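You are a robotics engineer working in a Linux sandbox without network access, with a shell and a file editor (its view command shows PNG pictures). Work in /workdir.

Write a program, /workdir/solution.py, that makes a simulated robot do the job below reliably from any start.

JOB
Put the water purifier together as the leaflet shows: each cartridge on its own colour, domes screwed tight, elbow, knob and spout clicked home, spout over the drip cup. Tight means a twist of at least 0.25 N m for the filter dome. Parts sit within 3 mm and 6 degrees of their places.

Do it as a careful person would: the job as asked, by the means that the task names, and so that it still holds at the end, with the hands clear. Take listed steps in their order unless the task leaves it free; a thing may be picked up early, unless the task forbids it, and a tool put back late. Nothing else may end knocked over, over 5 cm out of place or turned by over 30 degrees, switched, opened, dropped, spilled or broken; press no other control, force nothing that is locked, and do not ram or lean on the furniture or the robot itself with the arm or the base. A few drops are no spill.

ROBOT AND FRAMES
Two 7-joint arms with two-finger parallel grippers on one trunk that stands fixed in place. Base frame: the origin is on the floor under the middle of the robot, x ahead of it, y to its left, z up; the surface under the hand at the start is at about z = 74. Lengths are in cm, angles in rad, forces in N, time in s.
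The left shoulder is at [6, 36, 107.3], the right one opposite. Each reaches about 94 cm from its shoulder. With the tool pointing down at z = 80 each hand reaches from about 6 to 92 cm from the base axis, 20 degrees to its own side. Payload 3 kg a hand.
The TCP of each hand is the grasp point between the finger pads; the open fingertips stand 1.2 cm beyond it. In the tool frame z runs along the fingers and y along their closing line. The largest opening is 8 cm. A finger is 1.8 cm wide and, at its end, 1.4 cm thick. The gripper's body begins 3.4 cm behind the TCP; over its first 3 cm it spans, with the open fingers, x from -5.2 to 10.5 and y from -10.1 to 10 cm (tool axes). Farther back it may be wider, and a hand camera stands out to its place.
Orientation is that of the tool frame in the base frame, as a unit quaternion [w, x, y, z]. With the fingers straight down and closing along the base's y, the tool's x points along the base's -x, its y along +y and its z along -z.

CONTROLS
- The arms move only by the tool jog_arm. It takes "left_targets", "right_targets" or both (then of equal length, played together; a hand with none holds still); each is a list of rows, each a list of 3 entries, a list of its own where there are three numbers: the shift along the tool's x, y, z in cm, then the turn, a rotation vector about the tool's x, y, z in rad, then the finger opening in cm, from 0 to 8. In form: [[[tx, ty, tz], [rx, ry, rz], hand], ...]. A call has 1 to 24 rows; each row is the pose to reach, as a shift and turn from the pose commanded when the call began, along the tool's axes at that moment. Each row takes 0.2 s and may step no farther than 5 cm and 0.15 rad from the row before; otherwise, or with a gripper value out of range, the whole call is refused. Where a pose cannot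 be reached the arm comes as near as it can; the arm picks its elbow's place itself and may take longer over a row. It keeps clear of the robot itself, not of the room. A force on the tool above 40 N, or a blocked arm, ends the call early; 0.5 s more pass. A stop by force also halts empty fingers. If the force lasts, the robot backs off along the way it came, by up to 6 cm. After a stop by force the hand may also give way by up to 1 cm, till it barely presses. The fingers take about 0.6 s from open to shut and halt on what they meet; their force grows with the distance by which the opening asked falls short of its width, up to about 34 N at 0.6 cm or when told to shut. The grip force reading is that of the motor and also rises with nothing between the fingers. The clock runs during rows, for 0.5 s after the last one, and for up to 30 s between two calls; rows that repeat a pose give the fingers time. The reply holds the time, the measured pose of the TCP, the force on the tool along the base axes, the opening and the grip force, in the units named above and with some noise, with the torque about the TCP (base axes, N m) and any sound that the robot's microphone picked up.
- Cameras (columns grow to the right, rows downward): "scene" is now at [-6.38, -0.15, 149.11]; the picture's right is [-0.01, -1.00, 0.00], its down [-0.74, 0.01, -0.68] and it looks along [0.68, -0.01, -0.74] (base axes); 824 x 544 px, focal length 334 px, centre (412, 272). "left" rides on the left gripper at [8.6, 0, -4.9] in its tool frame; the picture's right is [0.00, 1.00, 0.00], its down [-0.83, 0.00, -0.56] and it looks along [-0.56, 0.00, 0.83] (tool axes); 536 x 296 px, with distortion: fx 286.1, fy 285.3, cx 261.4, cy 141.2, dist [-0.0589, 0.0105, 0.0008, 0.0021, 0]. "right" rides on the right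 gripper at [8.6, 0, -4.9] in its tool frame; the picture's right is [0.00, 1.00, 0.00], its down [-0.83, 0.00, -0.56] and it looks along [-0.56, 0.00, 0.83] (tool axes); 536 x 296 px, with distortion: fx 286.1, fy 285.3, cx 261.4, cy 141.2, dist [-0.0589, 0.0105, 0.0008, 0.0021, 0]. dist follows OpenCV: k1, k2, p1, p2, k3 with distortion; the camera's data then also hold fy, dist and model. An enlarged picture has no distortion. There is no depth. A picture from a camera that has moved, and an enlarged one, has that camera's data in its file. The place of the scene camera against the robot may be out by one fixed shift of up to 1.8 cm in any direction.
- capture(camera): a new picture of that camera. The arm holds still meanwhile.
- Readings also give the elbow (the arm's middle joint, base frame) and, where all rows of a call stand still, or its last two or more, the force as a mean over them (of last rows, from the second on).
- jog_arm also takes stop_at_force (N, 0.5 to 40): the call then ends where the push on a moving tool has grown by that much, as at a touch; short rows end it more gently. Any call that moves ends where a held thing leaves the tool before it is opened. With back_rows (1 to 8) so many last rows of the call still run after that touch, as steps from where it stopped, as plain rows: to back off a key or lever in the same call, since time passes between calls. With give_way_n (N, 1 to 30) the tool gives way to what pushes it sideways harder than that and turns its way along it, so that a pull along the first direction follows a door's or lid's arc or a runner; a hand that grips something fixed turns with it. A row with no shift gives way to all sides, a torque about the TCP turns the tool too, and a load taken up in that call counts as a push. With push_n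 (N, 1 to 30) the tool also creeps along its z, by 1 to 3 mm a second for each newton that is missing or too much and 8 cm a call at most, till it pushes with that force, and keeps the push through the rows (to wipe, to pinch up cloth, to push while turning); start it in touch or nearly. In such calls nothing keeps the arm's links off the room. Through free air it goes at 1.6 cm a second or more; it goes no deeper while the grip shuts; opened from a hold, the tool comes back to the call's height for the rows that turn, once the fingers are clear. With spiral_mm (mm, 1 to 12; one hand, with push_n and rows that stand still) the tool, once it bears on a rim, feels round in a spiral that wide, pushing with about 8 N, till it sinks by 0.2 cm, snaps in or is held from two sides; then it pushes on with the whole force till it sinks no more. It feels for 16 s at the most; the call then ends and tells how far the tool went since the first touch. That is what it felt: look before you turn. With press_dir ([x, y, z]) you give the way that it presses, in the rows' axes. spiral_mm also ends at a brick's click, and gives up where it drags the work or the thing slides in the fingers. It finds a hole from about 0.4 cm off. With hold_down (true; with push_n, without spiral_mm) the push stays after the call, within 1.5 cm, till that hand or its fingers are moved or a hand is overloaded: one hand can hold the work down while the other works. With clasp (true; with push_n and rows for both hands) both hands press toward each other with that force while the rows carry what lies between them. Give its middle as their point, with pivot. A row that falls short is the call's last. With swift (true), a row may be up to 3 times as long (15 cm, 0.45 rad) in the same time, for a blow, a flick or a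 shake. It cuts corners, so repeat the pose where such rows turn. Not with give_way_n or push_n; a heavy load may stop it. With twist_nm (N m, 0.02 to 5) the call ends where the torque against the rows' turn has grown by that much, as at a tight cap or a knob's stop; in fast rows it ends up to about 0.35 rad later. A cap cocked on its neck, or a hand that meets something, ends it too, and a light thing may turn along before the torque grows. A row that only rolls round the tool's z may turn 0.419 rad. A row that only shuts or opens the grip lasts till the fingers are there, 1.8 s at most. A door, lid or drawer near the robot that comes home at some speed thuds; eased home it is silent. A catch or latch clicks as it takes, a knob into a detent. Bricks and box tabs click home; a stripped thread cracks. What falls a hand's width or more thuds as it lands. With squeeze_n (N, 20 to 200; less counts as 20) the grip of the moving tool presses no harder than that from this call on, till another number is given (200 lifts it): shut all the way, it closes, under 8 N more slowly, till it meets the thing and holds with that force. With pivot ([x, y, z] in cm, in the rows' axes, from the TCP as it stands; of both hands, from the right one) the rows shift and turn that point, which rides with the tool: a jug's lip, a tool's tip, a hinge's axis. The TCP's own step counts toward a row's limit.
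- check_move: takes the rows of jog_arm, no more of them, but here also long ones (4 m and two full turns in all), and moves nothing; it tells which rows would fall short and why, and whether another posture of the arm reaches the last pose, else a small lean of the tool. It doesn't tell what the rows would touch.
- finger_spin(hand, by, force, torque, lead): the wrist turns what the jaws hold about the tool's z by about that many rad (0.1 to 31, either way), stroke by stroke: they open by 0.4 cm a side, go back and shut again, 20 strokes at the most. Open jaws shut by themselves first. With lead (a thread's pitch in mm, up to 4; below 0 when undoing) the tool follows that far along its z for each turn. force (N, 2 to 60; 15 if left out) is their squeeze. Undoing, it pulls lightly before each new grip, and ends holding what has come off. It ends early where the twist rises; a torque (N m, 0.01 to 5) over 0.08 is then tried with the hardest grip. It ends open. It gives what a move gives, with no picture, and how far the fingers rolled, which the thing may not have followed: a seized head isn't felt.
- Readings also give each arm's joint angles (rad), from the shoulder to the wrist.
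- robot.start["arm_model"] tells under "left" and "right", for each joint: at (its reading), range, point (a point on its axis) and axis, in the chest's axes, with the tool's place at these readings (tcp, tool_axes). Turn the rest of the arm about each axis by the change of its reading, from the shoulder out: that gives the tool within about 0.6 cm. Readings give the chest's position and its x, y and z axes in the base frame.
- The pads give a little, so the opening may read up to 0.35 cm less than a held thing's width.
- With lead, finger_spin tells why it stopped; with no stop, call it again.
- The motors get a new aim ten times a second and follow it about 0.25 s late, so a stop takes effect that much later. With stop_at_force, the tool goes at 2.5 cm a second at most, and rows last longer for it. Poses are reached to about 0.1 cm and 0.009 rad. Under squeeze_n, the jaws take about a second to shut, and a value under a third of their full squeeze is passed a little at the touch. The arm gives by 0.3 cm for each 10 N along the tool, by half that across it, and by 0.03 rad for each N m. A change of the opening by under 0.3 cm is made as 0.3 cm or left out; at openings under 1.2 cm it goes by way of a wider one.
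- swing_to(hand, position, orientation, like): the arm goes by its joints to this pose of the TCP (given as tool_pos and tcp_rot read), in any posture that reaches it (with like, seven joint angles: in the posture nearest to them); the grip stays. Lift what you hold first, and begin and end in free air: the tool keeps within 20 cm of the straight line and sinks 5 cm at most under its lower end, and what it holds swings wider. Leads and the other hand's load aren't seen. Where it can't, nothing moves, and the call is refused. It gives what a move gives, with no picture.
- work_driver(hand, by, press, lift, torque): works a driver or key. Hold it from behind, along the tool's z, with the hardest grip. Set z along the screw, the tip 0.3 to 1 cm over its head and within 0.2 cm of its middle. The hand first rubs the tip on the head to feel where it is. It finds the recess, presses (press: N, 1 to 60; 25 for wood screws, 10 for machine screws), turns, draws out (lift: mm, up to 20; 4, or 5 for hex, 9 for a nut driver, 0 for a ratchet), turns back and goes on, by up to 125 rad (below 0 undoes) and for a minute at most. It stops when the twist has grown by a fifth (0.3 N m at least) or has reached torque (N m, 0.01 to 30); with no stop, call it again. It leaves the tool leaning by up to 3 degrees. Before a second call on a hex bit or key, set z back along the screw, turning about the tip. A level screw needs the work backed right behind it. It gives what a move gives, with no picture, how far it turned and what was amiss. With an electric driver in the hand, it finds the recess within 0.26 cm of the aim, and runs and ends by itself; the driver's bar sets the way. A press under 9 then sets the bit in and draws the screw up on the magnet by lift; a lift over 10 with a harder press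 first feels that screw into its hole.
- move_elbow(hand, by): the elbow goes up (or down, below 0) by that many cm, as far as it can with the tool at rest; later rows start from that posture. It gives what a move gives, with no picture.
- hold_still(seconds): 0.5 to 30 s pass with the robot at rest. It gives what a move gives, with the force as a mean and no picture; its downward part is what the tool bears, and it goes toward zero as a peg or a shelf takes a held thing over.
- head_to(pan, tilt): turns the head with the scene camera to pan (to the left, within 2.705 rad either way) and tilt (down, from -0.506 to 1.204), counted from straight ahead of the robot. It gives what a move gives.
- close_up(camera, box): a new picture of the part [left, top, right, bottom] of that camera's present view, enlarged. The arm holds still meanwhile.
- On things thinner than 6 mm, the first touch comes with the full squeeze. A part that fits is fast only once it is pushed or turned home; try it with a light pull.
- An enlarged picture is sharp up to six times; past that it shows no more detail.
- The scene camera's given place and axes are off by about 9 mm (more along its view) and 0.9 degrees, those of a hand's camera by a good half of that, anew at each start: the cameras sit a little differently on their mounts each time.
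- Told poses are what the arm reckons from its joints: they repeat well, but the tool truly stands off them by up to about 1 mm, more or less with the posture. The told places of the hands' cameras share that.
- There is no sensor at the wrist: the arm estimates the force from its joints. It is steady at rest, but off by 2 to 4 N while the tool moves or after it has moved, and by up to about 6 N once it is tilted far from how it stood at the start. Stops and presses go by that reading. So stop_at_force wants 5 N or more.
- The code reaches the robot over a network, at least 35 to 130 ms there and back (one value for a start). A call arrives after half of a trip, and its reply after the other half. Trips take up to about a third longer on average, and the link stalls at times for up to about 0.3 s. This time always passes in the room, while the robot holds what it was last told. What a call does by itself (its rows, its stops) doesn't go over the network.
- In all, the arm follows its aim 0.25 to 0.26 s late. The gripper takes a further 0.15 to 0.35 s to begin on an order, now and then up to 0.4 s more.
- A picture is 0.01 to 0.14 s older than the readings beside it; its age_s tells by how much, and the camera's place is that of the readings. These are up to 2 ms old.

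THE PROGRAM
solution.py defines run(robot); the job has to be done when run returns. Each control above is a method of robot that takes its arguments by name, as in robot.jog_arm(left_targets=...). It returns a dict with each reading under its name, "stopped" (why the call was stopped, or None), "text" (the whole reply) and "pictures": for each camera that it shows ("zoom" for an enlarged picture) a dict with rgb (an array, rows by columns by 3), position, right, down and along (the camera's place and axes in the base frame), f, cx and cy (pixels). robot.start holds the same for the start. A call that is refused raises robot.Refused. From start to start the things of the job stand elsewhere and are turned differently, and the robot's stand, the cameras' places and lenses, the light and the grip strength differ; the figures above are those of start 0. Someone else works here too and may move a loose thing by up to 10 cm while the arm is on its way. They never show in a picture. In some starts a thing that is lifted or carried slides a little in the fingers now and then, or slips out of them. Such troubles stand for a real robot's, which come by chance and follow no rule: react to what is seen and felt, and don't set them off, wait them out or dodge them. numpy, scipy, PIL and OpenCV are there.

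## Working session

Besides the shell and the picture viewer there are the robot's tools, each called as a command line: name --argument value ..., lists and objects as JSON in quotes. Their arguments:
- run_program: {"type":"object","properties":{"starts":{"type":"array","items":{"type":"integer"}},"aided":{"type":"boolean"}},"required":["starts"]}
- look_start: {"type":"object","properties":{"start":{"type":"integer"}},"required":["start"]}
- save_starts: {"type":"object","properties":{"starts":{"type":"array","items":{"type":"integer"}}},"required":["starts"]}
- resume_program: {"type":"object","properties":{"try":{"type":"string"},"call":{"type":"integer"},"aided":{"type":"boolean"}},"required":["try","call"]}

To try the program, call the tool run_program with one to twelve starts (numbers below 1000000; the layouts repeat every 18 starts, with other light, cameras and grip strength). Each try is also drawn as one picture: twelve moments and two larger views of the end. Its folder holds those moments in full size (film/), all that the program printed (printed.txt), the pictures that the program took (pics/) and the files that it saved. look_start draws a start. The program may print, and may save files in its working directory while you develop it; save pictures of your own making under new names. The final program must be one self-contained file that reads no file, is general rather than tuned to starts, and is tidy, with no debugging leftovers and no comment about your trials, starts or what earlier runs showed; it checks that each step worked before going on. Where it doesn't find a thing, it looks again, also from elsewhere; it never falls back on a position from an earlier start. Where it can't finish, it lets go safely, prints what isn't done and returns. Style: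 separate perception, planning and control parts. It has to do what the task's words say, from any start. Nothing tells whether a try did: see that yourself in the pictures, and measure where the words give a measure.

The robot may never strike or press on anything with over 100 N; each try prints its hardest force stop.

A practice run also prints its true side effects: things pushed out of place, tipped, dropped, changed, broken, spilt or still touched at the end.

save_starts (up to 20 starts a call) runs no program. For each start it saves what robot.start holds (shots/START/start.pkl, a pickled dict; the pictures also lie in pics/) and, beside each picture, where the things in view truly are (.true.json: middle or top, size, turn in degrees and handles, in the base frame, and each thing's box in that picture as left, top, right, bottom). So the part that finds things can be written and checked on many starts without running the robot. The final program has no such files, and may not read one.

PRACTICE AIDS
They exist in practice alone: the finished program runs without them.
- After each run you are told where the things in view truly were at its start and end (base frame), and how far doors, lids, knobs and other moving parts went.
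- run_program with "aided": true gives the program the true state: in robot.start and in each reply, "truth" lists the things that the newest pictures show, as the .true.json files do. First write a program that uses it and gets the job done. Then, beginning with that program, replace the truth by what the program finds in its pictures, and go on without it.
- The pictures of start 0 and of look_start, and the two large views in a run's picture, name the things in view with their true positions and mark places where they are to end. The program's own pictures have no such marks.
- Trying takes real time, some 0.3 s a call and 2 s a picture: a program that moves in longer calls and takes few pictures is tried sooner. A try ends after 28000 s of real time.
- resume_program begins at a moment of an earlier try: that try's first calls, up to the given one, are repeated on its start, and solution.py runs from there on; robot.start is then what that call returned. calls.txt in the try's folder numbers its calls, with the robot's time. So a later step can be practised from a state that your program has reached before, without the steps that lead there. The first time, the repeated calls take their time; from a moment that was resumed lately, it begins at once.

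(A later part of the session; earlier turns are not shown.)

run_program --starts '[18,19,20,21,22,23,24,25,26]' --aided true

```text
start 18: the program ran to its end; ended at 4 s after 14 calls; force stops 0; side effects: none; picture: runs/013_start18/film.png
truly, at the start (base frame, cm): purifier base middle [73.1, -6.0, 77.1], turned -80.0 degrees; sealing ring middle [49.5, -4.1, 75.7], turned -77.0 degrees; sediment cartridge middle [46.7, 11.9, 78.2], turned -172.0 degrees; cartridge stopper middle [60.4, -24.0, 75.2], turned 4.0 degrees; sealing ring middle [51.1, -11.4, 75.7], turned -77.0 degrees; carbon cartridge middle [72.1, 24.7, 78.2], turned 114.0 degrees; cartridge stopper middle [55.1, -41.7, 75.9], turned -144.0 degrees; sealing ring middle [52.8, -18.7, 75.7], turned -77.0 degrees; mineral cartridge middle [52.5, 19.2, 78.2], turned 111.0 degrees; drip cup middle [82.1, -41.1, 74.9], turned -83.0 degrees; drip grid middle [69.6, -38.9, 75.1], turned 124.0 degrees; filter dome middle [65.7, -29.5, 80.2], turned -81.0 degrees; filter dome middle [74.9, -26.2, 80.2], turned -86.0 degrees; filter dome middle [92.5, -29.8, 76.7], turned -101.0 degrees; hose elbow middle [63.4, 11.4, 75.0], turned 76.0 degrees; curved spout middle [60.4, 23.1, 75.3], turned -78.0 degrees
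truly, at the end (base frame, cm): purifier base middle [73.1, -6.0, 77.1], turned -80.0 degrees; sealing ring middle [49.5, -4.1, 75.7], turned -77.0 degrees; sediment cartridge middle [46.7, 11.9, 78.2], turned -172.0 degrees; cartridge stopper middle [60.4, -24.0, 75.2], turned 4.0 degrees; sealing ring middle [51.1, -11.4, 75.7], turned -77.0 degrees; carbon cartridge middle [72.1, 24.7, 78.2], turned 114.0 degrees; cartridge stopper middle [55.1, -41.7, 75.9], turned -144.0 degrees; sealing ring middle [52.8, -18.7, 75.7], turned -77.0 degrees; mineral cartridge middle [52.5, 19.2, 78.2], turned 111.0 degrees; cartridge stopper middle [76.6, -33.1, 75.3], turned 139.0 degrees; drip cup middle [82.1, -41.1, 74.9], turned -83.0 degrees; drip grid middle [69.6, -38.9, 75.1], turned 124.0 degrees; filter dome middle [65.7, -29.5, 80.2], turned -81.0 degrees; filter dome middle [74.9, -26.2, 80.2], turned -86.0 degrees; filter dome middle [92.5, -29.8, 76.7], turned -101.0 degrees; hose elbow middle [63.4, 11.4, 75.0], turned 76.0 degrees
t 724 move 3.0 3.1 pics 6.7 [3 3]

start 19: the program ran to its end; ended at 5 s after 14 calls; force stops 0; side effects: none; picture: runs/013_start19/film.png
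truly, at the start (base frame, cm): purifier base middle [52.2, -32.4, 77.1], turned -102.0 degrees; sealing ring middle [34.6, -16.5, 75.7], turned -102.0 degrees; sediment cartridge middle [38.4, 1.9, 78.2], turned -177.0 degrees; cartridge stopper middle [23.4, -31.2, 75.3], turned 167.0 degrees; sealing ring middle [33.0, -23.9, 75.7], turned -102.0 degrees; carbon cartridge middle [32.4, -7.2, 78.2], turned 146.0 degrees; cartridge stopper middle [38.5, -30.9, 75.3], turned 67.0 degrees; sealing ring middle [31.4, -31.2, 75.7], turned -102.0 degrees; mineral cartridge middle [41.3, -9.6, 78.2], turned -113.0 degrees; drip cup middle [37.4, -65.7, 74.9], turned -29.0 degrees; filter dome middle [48.8, -68.4, 76.7], turned -121.0 degrees; filter dome middle [39.6, -56.6, 76.7], turned -170.0 degrees; filter dome middle [57.4, -60.1, 76.7], turned -95.0 degrees; hose elbow middle [59.9, 3.1, 75.0], turned 61.0 degrees; curved spout middle [71.6, -2.4, 75.3], turned 173.0 degrees; tap knob middle [22.3, -37.2, 75.0], turned 178.0 degrees
truly, at the end (base frame, cm): purifier base middle [52.2, -32.4, 77.1], turned -102.0 degrees; sealing ring middle [34.6, -16.5, 75.7], turned -102.0 degrees; sediment cartridge middle [38.4, 1.9, 78.2], turned -177.0 degrees; cartridge stopper middle [23.4, -31.2, 75.3], turned 167.0 degrees; sealing ring middle [33.0, -23.9, 75.7], turned -102.0 degrees; carbon cartridge middle [32.4, -7.2, 78.2], turned 146.0 degrees; cartridge stopper middle [38.5, -30.9, 75.3], turned 67.0 degrees; sealing ring middle [31.4, -31.2, 75.7], turned -102.0 degrees; mineral cartridge middle [41.3, -9.6, 78.2], turned -113.0 degrees; drip cup middle [37.4, -65.7, 74.9], turned -29.0 degrees; filter dome middle [48.8, -68.4, 76.7], turned -121.0 degrees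; filter dome middle [39.6, -56.6, 76.7], turned -170.0 degrees; filter dome middle [57.4, -60.1, 76.7], turned -95.0 degrees; hose elbow middle [59.9, 3.1, 75.0], turned 61.0 degrees; curved spout middle [71.6, -2.4, 75.3], turned 173.0 degrees; tap knob middle [22.3, -37.2, 75.0], turned 178.0 degrees
t 737 move 3.3 3.6 pics 7.0 [3 3]

start 20: the program ran to its end; ended at 6 s after 17 calls; force stops 0; side effects: none; picture: runs/013_start20/film.png
truly, at the start (base frame, cm): purifier base middle [67.0, -18.6, 77.1], turned -94.0 degrees; sealing ring middle [51.6, -3.9, 75.7], turned -97.0 degrees; sediment cartridge middle [53.0, 14.5, 78.2], turned -60.0 degrees; cartridge stopper middle [43.1, -4.1, 75.3], turned 176.0 degrees; sealing ring middle [50.8, -11.4, 75.7], turned -97.0 degrees; carbon cartridge middle [55.4, 6.6, 78.2], turned -165.0 degrees; cartridge stopper middle [40.9, -41.4, 75.3], turned -132.0 degrees; sealing ring middle [49.9, -18.8, 75.7], turned -97.0 degrees; mineral cartridge middle [67.2, 14.5, 78.2], turned -165.0 degrees; cartridge stopper middle [54.2, -25.7, 75.3], turned -98.0 degrees; drip cup middle [61.2, -53.1, 74.9], turned 4.0 degrees; drip grid middle [38.5, -50.4, 75.1], turned -1.0 degrees; filter dome middle [47.2, -52.4, 76.7], turned -125.0 degrees; filter dome middle [65.2, -43.5, 76.7], turned -118.0 degrees; filter dome middle [78.6, -44.4, 76.7], turned -165.0 degrees; hose elbow middle [43.4, 6.3, 75.0], turned -107.0 degrees
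truly, at the end (base frame, cm): purifier base middle [67.0, -18.6, 77.1], turned -94.0 degrees; sealing ring middle [51.6, -3.9, 75.7], turned -97.0 degrees; sediment cartridge middle [53.0, 14.5, 78.2], turned -60.0 degrees; cartridge stopper middle [43.1, -4.1, 75.3], turned 176.0 degrees; sealing ring middle [50.8, -11.4, 75.7], turned -97.0 degrees; carbon cartridge middle [55.4, 6.6, 78.2], turned -165.0 degrees; cartridge stopper middle [40.9, -41.4, 75.3], turned -132.0 degrees; sealing ring middle [49.9, -18.8, 75.7], turned -97.0 degrees; mineral cartridge middle [67.2, 14.5, 78.2], turned -165.0 degrees; cartridge stopper middle [54.2, -25.7, 75.3], turned -98.0 degrees; drip cup middle [61.2, -53.1, 74.9], turned 4.0 degrees; drip grid middle [38.5, -50.4, 75.1], turned -1.0 degrees; filter dome middle [47.2, -52.4, 76.7], turned -125.0 degrees; filter dome middle [65.2, -43.5, 76.7], turned -118.0 degrees; filter dome middle [78.6, -44.4, 76.7], turned -165.0 degrees; hose elbow middle [43.4, 6.3, 75.0], turned -107.0 degrees
t 738 move 3.1 3.2 pics 8.8 [4 3]

start 21: the program ran to its end; ended at 5 s after 17 calls; force stops 0; side effects: none; picture: runs/013_start21/film.png
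truly, at the start (base frame, cm): purifier base middle [56.2, -10.0, 77.1], turned -85.0 degrees; sealing ring middle [37.6, 2.2, 75.7], turned -82.0 degrees; sediment cartridge middle [39.6, 18.6, 78.2], turned -139.0 degrees; cartridge stopper middle [31.2, -2.4, 75.3], turned -151.0 degrees; sealing ring middle [38.7, -5.2, 75.7], turned -82.0 degrees; carbon cartridge middle [53.6, 26.5, 78.2], turned -126.0 degrees; cartridge stopper middle [35.1, -28.7, 75.3], turned 131.0 degrees; sealing ring middle [39.8, -12.7, 75.7], turned -82.0 degrees; mineral cartridge middle [34.1, 12.1, 78.2], turned -5.0 degrees; cartridge stopper middle [61.7, -31.0, 75.3], turned -37.0 degrees; drip cup middle [56.4, -43.2, 74.9], turned 56.0 degrees; drip grid middle [45.9, -43.8, 75.1], turned -17.0 degrees; filter dome middle [54.5, -34.6, 80.2], turned -88.0 degrees; filter dome middle [65.5, -41.5, 76.7], turned 12.0 degrees; filter dome middle [73.9, -33.8, 76.7], turned -2.0 degrees; hose elbow middle [70.2, -9.1, 75.0], turned -74.0 degrees
truly, at the end (base frame, cm): purifier base middle [56.2, -10.0, 77.1], turned -85.0 degrees; sealing ring middle [37.6, 2.2, 75.7], turned -82.0 degrees; sediment cartridge middle [39.6, 18.6, 78.2], turned -139.0 degrees; cartridge stopper middle [31.2, -2.4, 75.3], turned -151.0 degrees; sealing ring middle [38.7, -5.2, 75.7], turned -82.0 degrees; carbon cartridge middle [53.6, 26.5, 78.2], turned -126.0 degrees; cartridge stopper middle [35.1, -28.7, 75.3], turned 131.0 degrees; sealing ring middle [39.8, -12.7, 75.7], turned -82.0 degrees; mineral cartridge middle [34.1, 12.1, 78.2], turned -5.0 degrees; cartridge stopper middle [61.7, -31.0, 75.3], turned -37.0 degrees; drip cup middle [56.4, -43.2, 74.9], turned 56.0 degrees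; drip grid middle [45.9, -43.8, 75.1], turned -17.0 degrees; filter dome middle [54.5, -34.6, 80.2], turned -88.0 degrees; filter dome middle [65.5, -41.5, 76.7], turned 12.0 degrees; filter dome middle [73.9, -33.8, 76.7], turned -2.0 degrees; hose elbow middle [70.2, -9.1, 75.0], turned -74.0 degrees
t 724 move 2.9 3.2 pics 8.6 [4 3]

start 22: the program ran to its end; ended at 5 s after 17 calls; force stops 0; side effects: none; picture: runs/013_start22/film.png
truly, at the start (base frame, cm): purifier base middle [62.6, -27.3, 77.1], turned -99.0 degrees; sealing ring middle [46.6, -9.5, 75.7], turned -97.0 degrees; sediment cartridge middle [65.2, 13.1, 78.2], turned 76.0 degrees; cartridge stopper middle [50.1, -32.5, 75.2], turned 115.0 degrees; sealing ring middle [45.7, -17.0, 75.7], turned -97.0 degrees; carbon cartridge middle [50.2, 13.9, 78.2], turned -83.0 degrees; cartridge stopper middle [36.8, -35.2, 75.3], turned -148.0 degrees; sealing ring middle [44.8, -24.4, 75.7], turned -97.0 degrees; mineral cartridge middle [46.2, -1.2, 78.2], turned -106.0 degrees; cartridge stopper middle [37.8, -26.8, 75.3], turned -106.0 degrees; drip cup middle [54.0, -54.8, 74.9], turned -87.0 degrees; drip grid middle [41.1, -58.1, 75.1], turned -94.0 degrees; filter dome middle [58.3, -60.1, 76.7], turned -81.0 degrees; filter dome middle [69.6, -58.6, 76.7], turned -13.0 degrees; filter dome middle [79.3, -47.6, 76.7], turned -124.0 degrees; hose elbow middle [61.4, 3.5, 75.0], turned 41.0 degrees
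truly, at the end (base frame, cm): purifier base middle [62.6, -27.3, 77.1], turned -99.0 degrees; sealing ring middle [46.6, -9.5, 75.7], turned -97.0 degrees; sediment cartridge middle [65.2, 13.1, 78.2], turned 76.0 degrees; cartridge stopper middle [50.1, -32.5, 75.2], turned 115.0 degrees; sealing ring middle [45.7, -17.0, 75.7], turned -97.0 degrees; carbon cartridge middle [50.2, 13.9, 78.2], turned -83.0 degrees; cartridge stopper middle [36.8, -35.2, 75.3], turned -148.0 degrees; sealing ring middle [44.8, -24.4, 75.7], turned -97.0 degrees; mineral cartridge middle [46.2, -1.2, 78.2], turned -106.0 degrees; cartridge stopper middle [37.8, -26.8, 75.3], turned -106.0 degrees; drip cup middle [54.0, -54.8, 74.9], turned -87.0 degrees; drip grid middle [41.1, -58.1, 75.1], turned -94.0 degrees; filter dome middle [58.3, -60.1, 76.7], turned -81.0 degrees; filter dome middle [69.6, -58.6, 76.7], turned -13.0 degrees; filter dome middle [79.3, -47.6, 76.7], turned -124.0 degrees; hose elbow middle [61.4, 3.5, 75.0], turned 41.0 degrees
t 723 move 2.9 3.7 pics 8.4 [4 3]

start 23: the program ran to its end; ended at 5 s after 14 calls; force stops 0; side effects: none; picture: runs/013_start23/film.png
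truly, at the start (base frame, cm): purifier base middle [56.9, -22.4, 77.1], turned -85.0 degrees; sealing ring middle [37.8, -9.2, 75.7], turned -89.0 degrees; sediment cartridge middle [42.1, 11.0, 78.2], turned 77.0 degrees; cartridge stopper middle [44.0, -43.9, 75.3], turned -85.0 degrees; sealing ring middle [37.9, -16.7, 75.7], turned -89.0 degrees; carbon cartridge middle [50.1, 6.9, 78.2], turned 69.0 degrees; cartridge stopper middle [31.4, -31.9, 75.3], turned -29.0 degrees; sealing ring middle [38.1, -24.2, 75.7], turned -89.0 degrees; mineral cartridge middle [30.7, 2.5, 78.2], turned -99.0 degrees; cartridge stopper middle [50.2, -45.9, 75.3], turned -68.0 degrees; drip cup middle [56.8, -57.3, 74.9], turned -20.0 degrees; drip grid middle [47.3, -55.5, 75.1], turned 67.0 degrees; filter dome middle [66.0, -55.0, 76.7], turned 177.0 degrees; filter dome middle [57.2, -47.2, 80.2], turned -72.0 degrees; filter dome middle [74.2, -48.4, 76.7], turned -162.0 degrees; hose elbow middle [42.2, -1.3, 75.0], turned -34.0 degrees
truly, at the end (base frame, cm): purifier base middle [56.9, -22.4, 77.1], turned -85.0 degrees; sealing ring middle [37.8, -9.2, 75.7], turned -89.0 degrees; sediment cartridge middle [42.1, 11.0, 78.2], turned 77.0 degrees; cartridge stopper middle [44.0, -43.9, 75.3], turned -85.0 degrees; sealing ring middle [37.9, -16.7, 75.7], turned -89.0 degrees; carbon cartridge middle [50.1, 6.9, 78.2], turned 69.0 degrees; cartridge stopper middle [31.4, -31.9, 75.3], turned -29.0 degrees; sealing ring middle [38.1, -24.2, 75.7], turned -89.0 degrees; mineral cartridge middle [30.7, 2.5, 78.2], turned -99.0 degrees; cartridge stopper middle [50.2, -45.9, 75.3], turned -68.0 degrees; drip cup middle [56.8, -57.3, 74.9], turned -20.0 degrees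; drip grid middle [47.3, -55.5, 75.1], turned 67.0 degrees; filter dome middle [66.0, -55.0, 76.7], turned 177.0 degrees; filter dome middle [57.2, -47.2, 80.2], turned -72.0 degrees; filter dome middle [74.2, -48.4, 76.7], turned -162.0 degrees; hose elbow middle [42.2, -1.3, 75.0], turned -34.0 degrees
t 738 move 2.7 4.0 pics 6.9 [3 3]

start 24: the program ran to its end; ended at 4 s after 14 calls; force stops 0; side effects: none; picture: runs/013_start24/film.png
truly, at the start (base frame, cm): purifier base middle [61.9, -27.6, 77.1], turned -87.0 degrees; sealing ring middle [45.3, -10.8, 75.7], turned -100.0 degrees; sediment cartridge middle [70.9, 5.5, 78.2], turned -59.0 degrees; cartridge stopper middle [31.0, -43.8, 75.3], turned -32.0 degrees; sealing ring middle [44.0, -18.2, 75.7], turned -100.0 degrees; carbon cartridge middle [60.8, -1.8, 78.2], turned -97.0 degrees; cartridge stopper middle [33.4, -37.8, 75.3], turned 59.0 degrees; sealing ring middle [42.8, -25.6, 75.7], turned -100.0 degrees; mineral cartridge middle [50.4, -1.7, 78.2], turned 36.0 degrees; cartridge stopper middle [64.8, -52.0, 75.3], turned 85.0 degrees; drip cup middle [48.4, -55.3, 74.9], turned 7.0 degrees; drip grid middle [37.5, -58.5, 75.1], turned -99.0 degrees; filter dome middle [50.1, -47.2, 80.2], turned -103.0 degrees; filter dome middle [57.4, -51.0, 80.2], turned -113.0 degrees; filter dome middle [74.3, -58.4, 76.7], turned -10.0 degrees; hose elbow middle [78.8, 2.0, 75.0], turned -92.0 degrees
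truly, at the end (base frame, cm): purifier base middle [61.9, -27.6, 77.1], turned -87.0 degrees; sealing ring middle [45.3, -10.8, 75.7], turned -100.0 degrees; sediment cartridge middle [70.9, 5.5, 78.2], turned -59.0 degrees; cartridge stopper middle [31.0, -43.8, 75.3], turned -32.0 degrees; sealing ring middle [44.0, -18.2, 75.7], turned -100.0 degrees; carbon cartridge middle [60.8, -1.8, 78.2], turned -97.0 degrees; cartridge stopper middle [33.4, -37.8, 75.3], turned 59.0 degrees; sealing ring middle [42.8, -25.6, 75.7], turned -100.0 degrees; mineral cartridge middle [50.4, -1.7, 78.2], turned 36.0 degrees; cartridge stopper middle [64.8, -52.0, 75.3], turned 85.0 degrees; drip cup middle [48.4, -55.3, 74.9], turned 7.0 degrees; drip grid middle [37.5, -58.5, 75.1], turned -99.0 degrees; filter dome middle [50.1, -47.2, 80.2], turned -103.0 degrees; filter dome middle [57.4, -51.0, 80.2], turned -113.0 degrees; filter dome middle [74.3, -58.4, 76.7], turned -10.0 degrees; hose elbow middle [78.8, 2.0, 75.0], turned -92.0 degrees
t 724 move 2.9 2.9 pics 6.6 [3 3]

start 25: the program ran to its end; ended at 5 s after 17 calls; force stops 0; side effects: none; picture: runs/013_start25/film.png
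truly, at the start (base frame, cm): purifier base middle [57.2, -22.7, 77.1], turned -96.0 degrees; sealing ring middle [42.5, -7.5, 75.7], turned -99.0 degrees; sediment cartridge middle [55.6, 1.6, 78.2], turned -40.0 degrees; cartridge stopper middle [46.7, 2.2, 75.3], turned 136.0 degrees; sealing ring middle [41.4, -14.9, 75.7], turned -99.0 degrees; carbon cartridge middle [52.4, 17.0, 78.2], turned 57.0 degrees; cartridge stopper middle [31.3, -43.4, 75.3], turned 35.0 degrees; sealing ring middle [40.2, -22.4, 75.7], turned -99.0 degrees; mineral cartridge middle [58.3, 9.0, 78.2], turned 171.0 degrees; cartridge stopper middle [32.6, -20.1, 75.3], turned 74.0 degrees; drip cup middle [60.2, -58.0, 74.9], turned 26.0 degrees; drip grid middle [33.6, -53.3, 75.1], turned 112.0 degrees; filter dome middle [48.4, -53.4, 76.7], turned 88.0 degrees; filter dome middle [53.7, -46.0, 76.7], turned 84.0 degrees; filter dome middle [77.3, -50.6, 76.7], turned 72.0 degrees; hose elbow middle [71.6, -21.3, 75.0], turned -94.0 degrees
truly, at the end (base frame, cm): purifier base middle [57.2, -22.7, 77.1], turned -96.0 degrees; sealing ring middle [42.5, -7.5, 75.7], turned -99.0 degrees; sediment cartridge middle [55.6, 1.6, 78.2], turned -40.0 degrees; cartridge stopper middle [46.7, 2.2, 75.3], turned 136.0 degrees; sealing ring middle [41.4, -14.9, 75.7], turned -99.0 degrees; carbon cartridge middle [52.4, 17.0, 78.2], turned 57.0 degrees; cartridge stopper middle [31.3, -43.4, 75.3], turned 35.0 degrees; sealing ring middle [40.2, -22.4, 75.7], turned -99.0 degrees; mineral cartridge middle [58.3, 9.0, 78.2], turned 171.0 degrees; cartridge stopper middle [32.6, -20.1, 75.3], turned 74.0 degrees; drip cup middle [60.2, -58.0, 74.9], turned 26.0 degrees; drip grid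 middle [33.6, -53.3, 75.1], turned 112.0 degrees; filter dome middle [48.4, -53.4, 76.7], turned 88.0 degrees; filter dome middle [53.7, -46.0, 76.7], turned 84.0 degrees; filter dome middle [77.3, -50.6, 76.7], turned 72.0 degrees; hose elbow middle [71.6, -21.3, 75.0], turned -94.0 degrees
t 748 move 2.5 3.5 pics 7.9 [4 3]

start 26: the program ran to its end; ended at 4 s after 17 calls; force stops 0; side effects: none; picture: runs/013_start26/film.png
truly, at the start (base frame, cm): purifier base middle [73.2, 3.8, 77.1], turned -76.0 degrees; sealing ring middle [51.0, 12.5, 75.7], turned -76.0 degrees; sediment cartridge middle [61.5, 22.4, 78.2], turned 112.0 degrees; cartridge stopper middle [56.3, -9.2, 76.1], turned -76.0 degrees; sealing ring middle [52.8, 5.2, 75.7], turned -76.0 degrees; carbon cartridge middle [53.3, 25.8, 78.2], turned -19.0 degrees; cartridge stopper middle [61.7, -8.0, 75.3], turned -166.0 degrees; sealing ring middle [54.5, -2.1, 75.7], turned -76.0 degrees; mineral cartridge middle [51.8, 36.9, 78.2], turned -67.0 degrees; cartridge stopper middle [72.5, -29.5, 75.3], turned 68.0 degrees; drip cup middle [89.6, -14.9, 74.9], turned 38.0 degrees; drip grid middle [60.7, -33.9, 75.1], turned -59.0 degrees; filter dome middle [68.6, -19.3, 80.2], turned -88.0 degrees; filter dome middle [78.0, -18.2, 80.2], turned -84.0 degrees; filter dome middle [82.3, -29.1, 76.7], turned 144.0 degrees; hose elbow middle [45.1, 19.8, 75.0], turned 86.0 degrees
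truly, at the end (base frame, cm): purifier base middle [73.2, 3.8, 77.1], turned -76.0 degrees; sealing ring middle [51.0, 12.5, 75.7], turned -76.0 degrees; sediment cartridge middle [61.5, 22.4, 78.2], turned 112.0 degrees; cartridge stopper middle [56.3, -9.2, 76.1], turned -76.0 degrees; sealing ring middle [52.8, 5.2, 75.7], turned -76.0 degrees; carbon cartridge middle [53.3, 25.8, 78.2], turned -19.0 degrees; cartridge stopper middle [61.7, -8.0, 75.3], turned -166.0 degrees; sealing ring middle [54.5, -2.1, 75.7], turned -76.0 degrees; mineral cartridge middle [51.8, 36.9, 78.2], turned -67.0 degrees; cartridge stopper middle [72.5, -29.5, 75.3], turned 68.0 degrees; drip cup middle [89.6, -14.9, 74.9], turned 38.0 degrees; drip grid middle [60.7, -33.9, 75.1], turned -59.0 degrees; filter dome middle [68.6, -19.3, 80.2], turned -88.0 degrees; filter dome middle [78.0, -18.2, 80.2], turned -84.0 degrees; filter dome middle [82.3, -29.1, 76.7], turned 144.0 degrees; hose elbow middle [45.1, 19.8, 75.0], turned 86.0 degrees
t 737 move 2.4 3.1 pics 7.4 [4 3]
```

```bash
cd /workdir && ls -la . src exp runs && cat solution.py
```

```text
.:
total 48
drwxr-xr-x  8 agent agent 4096 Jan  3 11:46 .
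drwxr-xr-x 22 root  root  4096 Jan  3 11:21 ..
drwxr-xr-x  3 agent agent 4096 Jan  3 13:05 exp
drwxr-xr-x  2 agent agent 4096 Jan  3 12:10 pics
drwxr-xr-x 22 agent agent 4096 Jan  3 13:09 runs
drwxr-xr-x 20 agent agent 4096 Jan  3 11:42 shots
-rw-r--r--  1 agent agent 1503 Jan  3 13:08 solution.py
drwxr-xr-x  2 agent agent 4096 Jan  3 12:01 src
drwxr-xr-x  3 agent agent 4096 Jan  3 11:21 start0
-rw-r--r--  1 agent agent  600 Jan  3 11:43 survey.py

exp:
total 88
drwxr-xr-x 3 agent agent 4096 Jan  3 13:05 .
drwxr-xr-x 8 agent agent 4096 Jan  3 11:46 ..
drwxr-xr-x 2 agent agent 4096 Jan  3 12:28 __pycache__
-rw-r--r-- 1 agent agent  441 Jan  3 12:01 dev.py
-rw-r--r-- 1 agent agent 4929 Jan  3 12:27 ex.py
-rw-r--r-- 1 agent agent 1008 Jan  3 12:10 fix.pkl
-rw-r--r-- 1 agent agent 1849 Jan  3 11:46 kin.py
-rw-r--r-- 1 agent agent 1118 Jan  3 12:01 m1.py
-rw-r--r-- 1 agent agent  463 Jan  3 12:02 m2.pkl
-rw-r--r-- 1 agent agent 1703 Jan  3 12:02 m2.py
-rw-r--r-- 1 agent agent 3058 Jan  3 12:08 m3.py
-rw-r--r-- 1 agent agent 1097 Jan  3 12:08 m4.py
-rw-r--r-- 1 agent agent 5533 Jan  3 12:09 m5.py
-rw-r--r-- 1 agent agent 2404 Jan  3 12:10 m6.py
-rw-r--r-- 1 agent agent  517 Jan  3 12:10 m7.py
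-rw-r--r-- 1 agent agent 1134 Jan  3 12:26 m8.py
-rw-r--r-- 1 agent agent  518 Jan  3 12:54 m9.py
-rw-r--r-- 1 agent agent 3512 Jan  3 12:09 meas.py
-rw-r--r-- 1 agent agent  924 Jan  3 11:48 sheet.py
-rw-r--r-- 1 agent agent  662 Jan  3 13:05 top.py

runs:
total 88
drwxr-xr-x 22 agent agent 4096 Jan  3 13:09 .
drwxr-xr-x  8 agent agent 4096 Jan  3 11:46 ..
drwxr-xr-x  3 agent agent 4096 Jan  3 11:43 002_start1
drwxr-xr-x  4 agent agent 4096 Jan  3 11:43 003_start0
drwxr-xr-x  4 agent agent 4096 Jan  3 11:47 004_start2
drwxr-xr-x  4 agent agent 4096 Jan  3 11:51 005_start2
drwxr-xr-x  4 agent agent 4096 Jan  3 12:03 006_start12
drwxr-xr-x  4 agent agent 4096 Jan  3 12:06 007_start12
drwxr-xr-x  4 agent agent 4096 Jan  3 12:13 008_start2
drwxr-xr-x  4 agent agent 4096 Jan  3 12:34 009_start2
drwxr-xr-x  4 agent agent 4096 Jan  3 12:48 010_start2
drwxr-xr-x  4 agent agent 4096 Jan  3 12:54 011_start2
drwxr-xr-x  3 agent agent 4096 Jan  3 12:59 012_start2
drwxr-xr-x  4 agent agent 4096 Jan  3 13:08 013_start18
drwxr-xr-x  4 agent agent 4096 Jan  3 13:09 013_start19
drwxr-xr-x  4 agent agent 4096 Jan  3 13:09 013_start20
drwxr-xr-x  4 agent agent 4096 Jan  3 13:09 013_start21
drwxr-xr-x  4 agent agent 4096 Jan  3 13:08 013_start22
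drwxr-xr-x  4 agent agent 4096 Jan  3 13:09 013_start23
drwxr-xr-x  4 agent agent 4096 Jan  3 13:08 013_start24
drwxr-xr-x  4 agent agent 4096 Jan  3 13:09 013_start25
drwxr-xr-x  4 agent agent 4096 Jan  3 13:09 013_start26

src:
total 20
drwxr-xr-x 2 agent agent 4096 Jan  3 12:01 .
drwxr-xr-x 8 agent agent 4096 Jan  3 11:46 ..
-rw-r--r-- 1 agent agent 2853 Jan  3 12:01 a_maths.py
-rw-r--r-- 1 agent agent 7431 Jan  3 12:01 b_shape.py
import sys; sys.path.insert(0,'/workdir/exp')
from ex import *
def run(robot):
    t0=time.time(); x=X(robot)
    for h,y in(('left',36),('right',-36)):
        T=x.cmd[h].copy(); d=T[:2,3]-[6,y]; T[:2,3]=[6,y]+42*unit(d); T[2,3]=122; x.jog(h,T)
    t1=time.time(); p=x.shot('scene'); C=pose(np.array([p['right'],p['down'],p['along']]).T,p['position'])
    B=[t for t in (p['truth'] or [])+robot.start['truth'] if t['name']=='purifier base'][0]; F=pose(rv([0,0,np.radians(B['yaw'])]),B['centre'][:2]+[74])
    W=np.array([np.linalg.inv(C)@F@[a,b,c,1] for a in(-55,42) for b in(-33,30) for c in(0,8)]); uv=W[:,:2]/W[:,2:3]*p['f']+[p['cx'],p['cy']]
    lo,hi=np.maximum(uv.min(0),0),np.minimum(uv.max(0),[824,544]); s=np.array([165,109]); n=np.ceil((hi-lo-15)/(s-15)).astype(int)
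    for v in np.linspace(lo[1],hi[1]-s[1],n[1]):
        for u in np.linspace(lo[0],hi[0]-s[0],n[0]):
            r=robot.close_up(camera='scene',box=[int(u),int(v),int(u)+165,int(v)+109]); z=r['pictures']['zoom']; z.update(cam='scene',tag='tile',truth=r.get('truth'),q=p['q'],tool=p['tool'],width=p['width']); x.pics.append(z)
    for h in('left','right'):
        r=robot.close_up(camera=h,box=[0,0,536,296]); z=r['pictures']['zoom']; z.update(cam=h,tag='hand',truth=r.get('truth'),q=p['q'],tool=p['tool'],width=p['width']); x.pics.append(z)
    x.pics[0]['start']={k:v for k,v in robot.start.items() if k!='pictures'}
    x.save(); print('t %.0f'%(t0%1000),'move %.1f'%(t1-t0),x.r['clock'],'pics %.1f'%(time.time()-t1),n)
```

```bash
cd /workdir && cat src/a_maths.py src/b_shape.py
```

```text
import itertools

import cv2
import numpy as np
from scipy.spatial.transform import Rotation

# ======================================================================================
# Geometry helpers (lengths in cm, angles in rad, poses as 4 x 4 matrices)
# ======================================================================================

EX, EY, EZ = np.eye(3)
TABLE_Z = 74.0
HANDS = ("left", "right")


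def norm(v):
    return np.sqrt(np.sum(np.square(v), axis=-1))


def unit(v):
    v = np.asarray(v, float)
    return v / np.maximum(norm(v), 1e-12)[..., None]


def turn(vector):
    """Rotation matrices of rotation vectors."""
    return Rotation.from_rotvec(np.array(vector, float)).as_matrix()


def turn_vector(matrix):
    """Rotation vectors of rotation matrices."""
    return Rotation.from_matrix(np.array(matrix)).as_rotvec()


def pose(place=(0, 0, 0), axes=np.eye(3)):
    place, axes = np.asarray(place, float), np.asarray(axes, float)
    out = np.zeros(np.broadcast_shapes(place.shape[:-1], axes.shape[:-2]) + (4, 4))
    out[..., :3, :3], out[..., :3, 3], out[..., 3, 3] = axes, place, 1.0
    return out


def spin(angle, axis=EZ):
    """Poses that only turn about an axis through the origin."""
    return pose(axes=turn(np.multiply.outer(angle, axis)))


def inverse(frame):
    back = np.swapaxes(frame[..., :3, :3], -1, -2)
    return pose(-(back @ frame[..., :3, 3:])[..., 0], back)


def apply(frame, points):
    """Points (n x 3) carried by one pose or by a stack of poses."""
    points = np.asarray(points, float)
    moved = points @ np.swapaxes(frame[..., :3, :3], -1, -2)
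    return moved + (frame[..., :3, 3] if points.ndim == 1 else frame[..., None, :3, 3])


def frame_along(axis, origin=(0, 0, 0)):
    """A pose whose z runs along the axis."""
    z = unit(axis)
    x = unit(np.cross(EY if abs(z[1]) < 0.9 else EZ, z))
    return pose(origin, np.column_stack([x, np.cross(z, x), z]))


def nudged(frame, step, centre=None):
    """The pose after a shift (first three numbers) and a turn about the centre (last three)."""
    centre = frame[:3, 3] if centre is None else centre
    rotation = turn(step[3:])
    return pose(centre + step[:3] - rotation @ centre, rotation) @ frame


def blend(start, end, shares):
    """Poses on the straight way between two poses."""
    shares = np.asarray(shares, float)[:, None]
    twist = turn_vector(end[:3, :3] @ start[:3, :3].T)
    return pose(start[:3, 3] + shares * (end[:3, 3] - start[:3, 3]), turn(shares * twist) @ start[:3, :3])


def angle_between(a, b):
    return np.arccos(np.clip(np.sum(unit(a) * unit(b), axis=-1), -1, 1))


def wrapped(angle):
    return (angle + np.pi) % (2 * np.pi) - np.pi


def ramp(value, zero, one):
    """0 at the one bound, 1 at the other, straight in between."""
    return np.clip((value - zero) / (one - zero), 0, 1)
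# ======================================================================================
# Shapes: turned solids and boxes, with what a camera sees of them
# ======================================================================================


class Shape:
    """A rigid body built of turned profiles and boxes, in its own frame."""

    def __init__(self, name):
        self.name = name
        self.cones = np.zeros((0, 11))     # origin, axis, r0, z0, r1, z1, opaque
        self.boxes = []                    # (low corner, high corner)
        self.edge_points = np.zeros((0, 3))
        self.edge_tangents = np.zeros((0, 3))
        self.edge_inward = np.zeros((0, 3))
        self.skin_points = np.zeros((0, 3))
        self.skin_colours = []
        self.solids = []                   # (frame, half sizes, corner radius) for keeping clear
        self.core = []                     # (point, colour): seen in that colour from all sides
        self.rims = []

    @staticmethod
    def round_count(radius):
        return int(np.clip(radius * 18, 14, 48))

    @staticmethod
    def limb_count(length):
        return int(np.clip(length / 0.3, 2, 16))

    def _edges(self, points, tangents):
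        self.edge_points = np.vstack([self.edge_points, points])
        self.edge_tangents = np.vstack([self.edge_tangents, tangents])

    def _skin(self, points, colour):
        if colour:
            self.skin_points = np.vstack([self.skin_points, points])
            self.skin_colours += [colour] * len(points)

    def circle(self, radius, z, frame=np.eye(4)):
        angles = np.linspace(0, 2 * np.pi, self.round_count(radius), endpoint=False) + z
        outward = np.column_stack([np.cos(angles), np.sin(angles), 0 * angles])
        self.rims.append((radius, z, frame, len(self.edge_points), len(angles)))
        self._edges(apply(frame, radius * outward + z * EZ), np.cross(EZ, outward) @ frame[:3, :3].T)
        return self

    def lathe(self, profile, colour=None, frame=np.eye(4), soft=(), opaque=True):
        """Adds a profile of (radius, z) points; the corners listed in soft show no edge."""
        for index, (radius, z) in enumerate(profile):
            if radius > 0 and index not in soft:
                self.circle(radius, z, frame)
        for (r0, z0), (r1, z1) in zip(profile, profile[1:]):
            self.cones = np.vstack([self.cones, [*frame[:3, 3], *frame[:3, 2], r0, z0, r1, z1, opaque]])
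            length = np.hypot(r1 - r0, z1 - z0)
            if length > 0.3:
                count = int(np.clip(3 * length * (r0 + r1), 6, 40))
                share, angles = np.linspace(0.2, 0.8, count), 2.4 * np.arange(count)
                radii = r0 + share * (r1 - r0)
                points = np.column_stack([radii * np.cos(angles), radii * np.sin(angles), z0 + share * (z1 - z0)])
                self._skin(apply(frame, points), colour)
        return self

    def line(self, start, end, spacing=1.0):
        start, end = np.asarray(start, float), np.asarray(end, float)
        count = max(int(norm(end - start) / spacing), 1)
        shares = (np.arange(count)[:, None] + 0.5) / count
        self._edges(start + shares * (end - start), np.tile(unit(end - start), (count, 1)))
        return self

    def box(self, low, high, colour=None, outline=True):
        low, high = np.asarray(low, float), np.asarray(high, float)
        self.boxes.append((low, high))
        self.solids.append((pose((low + high) / 2), (high - low) / 2, 0.0))
        corners = [(low[0], low[1]), (high[0], low[1]), (high[0], high[1]), (low[0], high[1])]
        for a, b in zip(corners, corners[1:] + corners[:1]) if outline else ():
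            self.line((*a, high[2]), (*b, high[2]))
        xs, ys = (np.linspace(low[i], high[i], int((high[i] - low[i]) / 2.5) + 3)[1:-1] for i in (0, 1))
        self._skin(np.array([(x, y, high[2]) for x in xs for y in ys]), colour)
        return self

    def cylinder(self, radius, low, high, frame=np.eye(4)):
        """Adds a solid to keep clear of."""
        self.solids.append((frame @ pose((0, 0, (low + high) / 2)), np.array([0, 0, (high - low) / 2]), radius))
        return self

    def finish(self):
        extent = np.vstack([self.edge_points, self.skin_points] + [np.array(b) for b in self.boxes])
        self.centre = (extent.min(0) + extent.max(0)) / 2
        self.size = norm(extent - self.centre).max() + 0.3
        self.skin_colours = np.array(self.skin_colours)
        return self

    def outline(self, eye):
        """Points and tangents of all edges, with the limbs of the round parts as seen from the eye."""
        points, tangents = [self.edge_points], [self.edge_tangents]
        for cone in self.cones:
            origin, axis, (r0, z0, r1, z1) = cone[:3], cone[3:6], cone[6:10]
            if abs(z1 - z0) < 0.35:
                continue
            height = (eye - origin) @ axis
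            radial = eye - origin - height * axis
            cosine = (r0 + (r1 - r0) * (height - z0) / (z1 - z0)) / max(norm(radial), 1e-6)
            if abs(cosine) > 0.95:
                continue
            count = self.limb_count(abs(z1 - z0))
            shares = (np.arange(count)[:, None] + 0.5) / count
            for side in (-1, 1):
                out = cosine * unit(radial) + side * np.sqrt(1 - cosine ** 2) * np.cross(axis, unit(radial))
                start, end = origin + r0 * out + z0 * axis, origin + r1 * out + z1 * axis
                points.append(start + shares * (end - start))
                tangents.append(np.tile(unit(end - start), (count, 1)))
        return np.vstack(points), np.vstack(tangents)

    def hides(self, points, eye, slack=0.12):
        """Which of the points the shape hides from the eye."""
        length = norm(eye - points)
        rays = (eye - points) / length[:, None]
        hidden = np.zeros(len(points), bool)
        cones = self.cones[self.cones[:, 10] > 0]
        with np.errstate(divide="ignore", invalid="ignore"):
            if len(cones):
                axis, (r0, z0, r1, z1) = cones[:, 3:6], cones[:, 6:10].T
                offset = points[:, None] - cones[:, :3]
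                z, dz = np.einsum("psk,sk->ps", offset, axis), rays @ axis.T
                a, b = 1 - dz ** 2, np.einsum("psk,pk->ps", offset, rays) - z * dz
                c = np.einsum("psk,psk->ps", offset, offset) - z ** 2
                flat = np.abs(z1 - z0) < 1e-6
                t = (z0 - z) / dz
                reach = np.sqrt(np.maximum(a * t ** 2 + 2 * b * t + c, 0))
                hit = flat & (t > slack) & (t < length[:, None]) & ((reach - r0) * (reach - r1) < 0)
                slope = (r1 - r0) / np.where(flat, 1, z1 - z0)
                radius = r0 + slope * (z - z0)
                a, b, c = a - (slope * dz) ** 2, b - radius * slope * dz, c - radius ** 2
                root = np.sqrt(b * b - a * c)
                for t in ((-b - root) / a, (-b + root) / a):
                    level = z + t * dz
                    hit |= ~flat & (t > slack) & (t < length[:, None]) & ((level - z0) * (level - z1) < 0)
                hidden |= hit.any(1)
            for low, high in self.boxes:
                first, second = (low - points) / rays, (high - points) / rays
                enter, leave = np.minimum(first, second).max(1), np.maximum(first, second).min(1)
                hidden |= (enter < leave) & (leave > slack) & (enter < length)
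        return hidden
```

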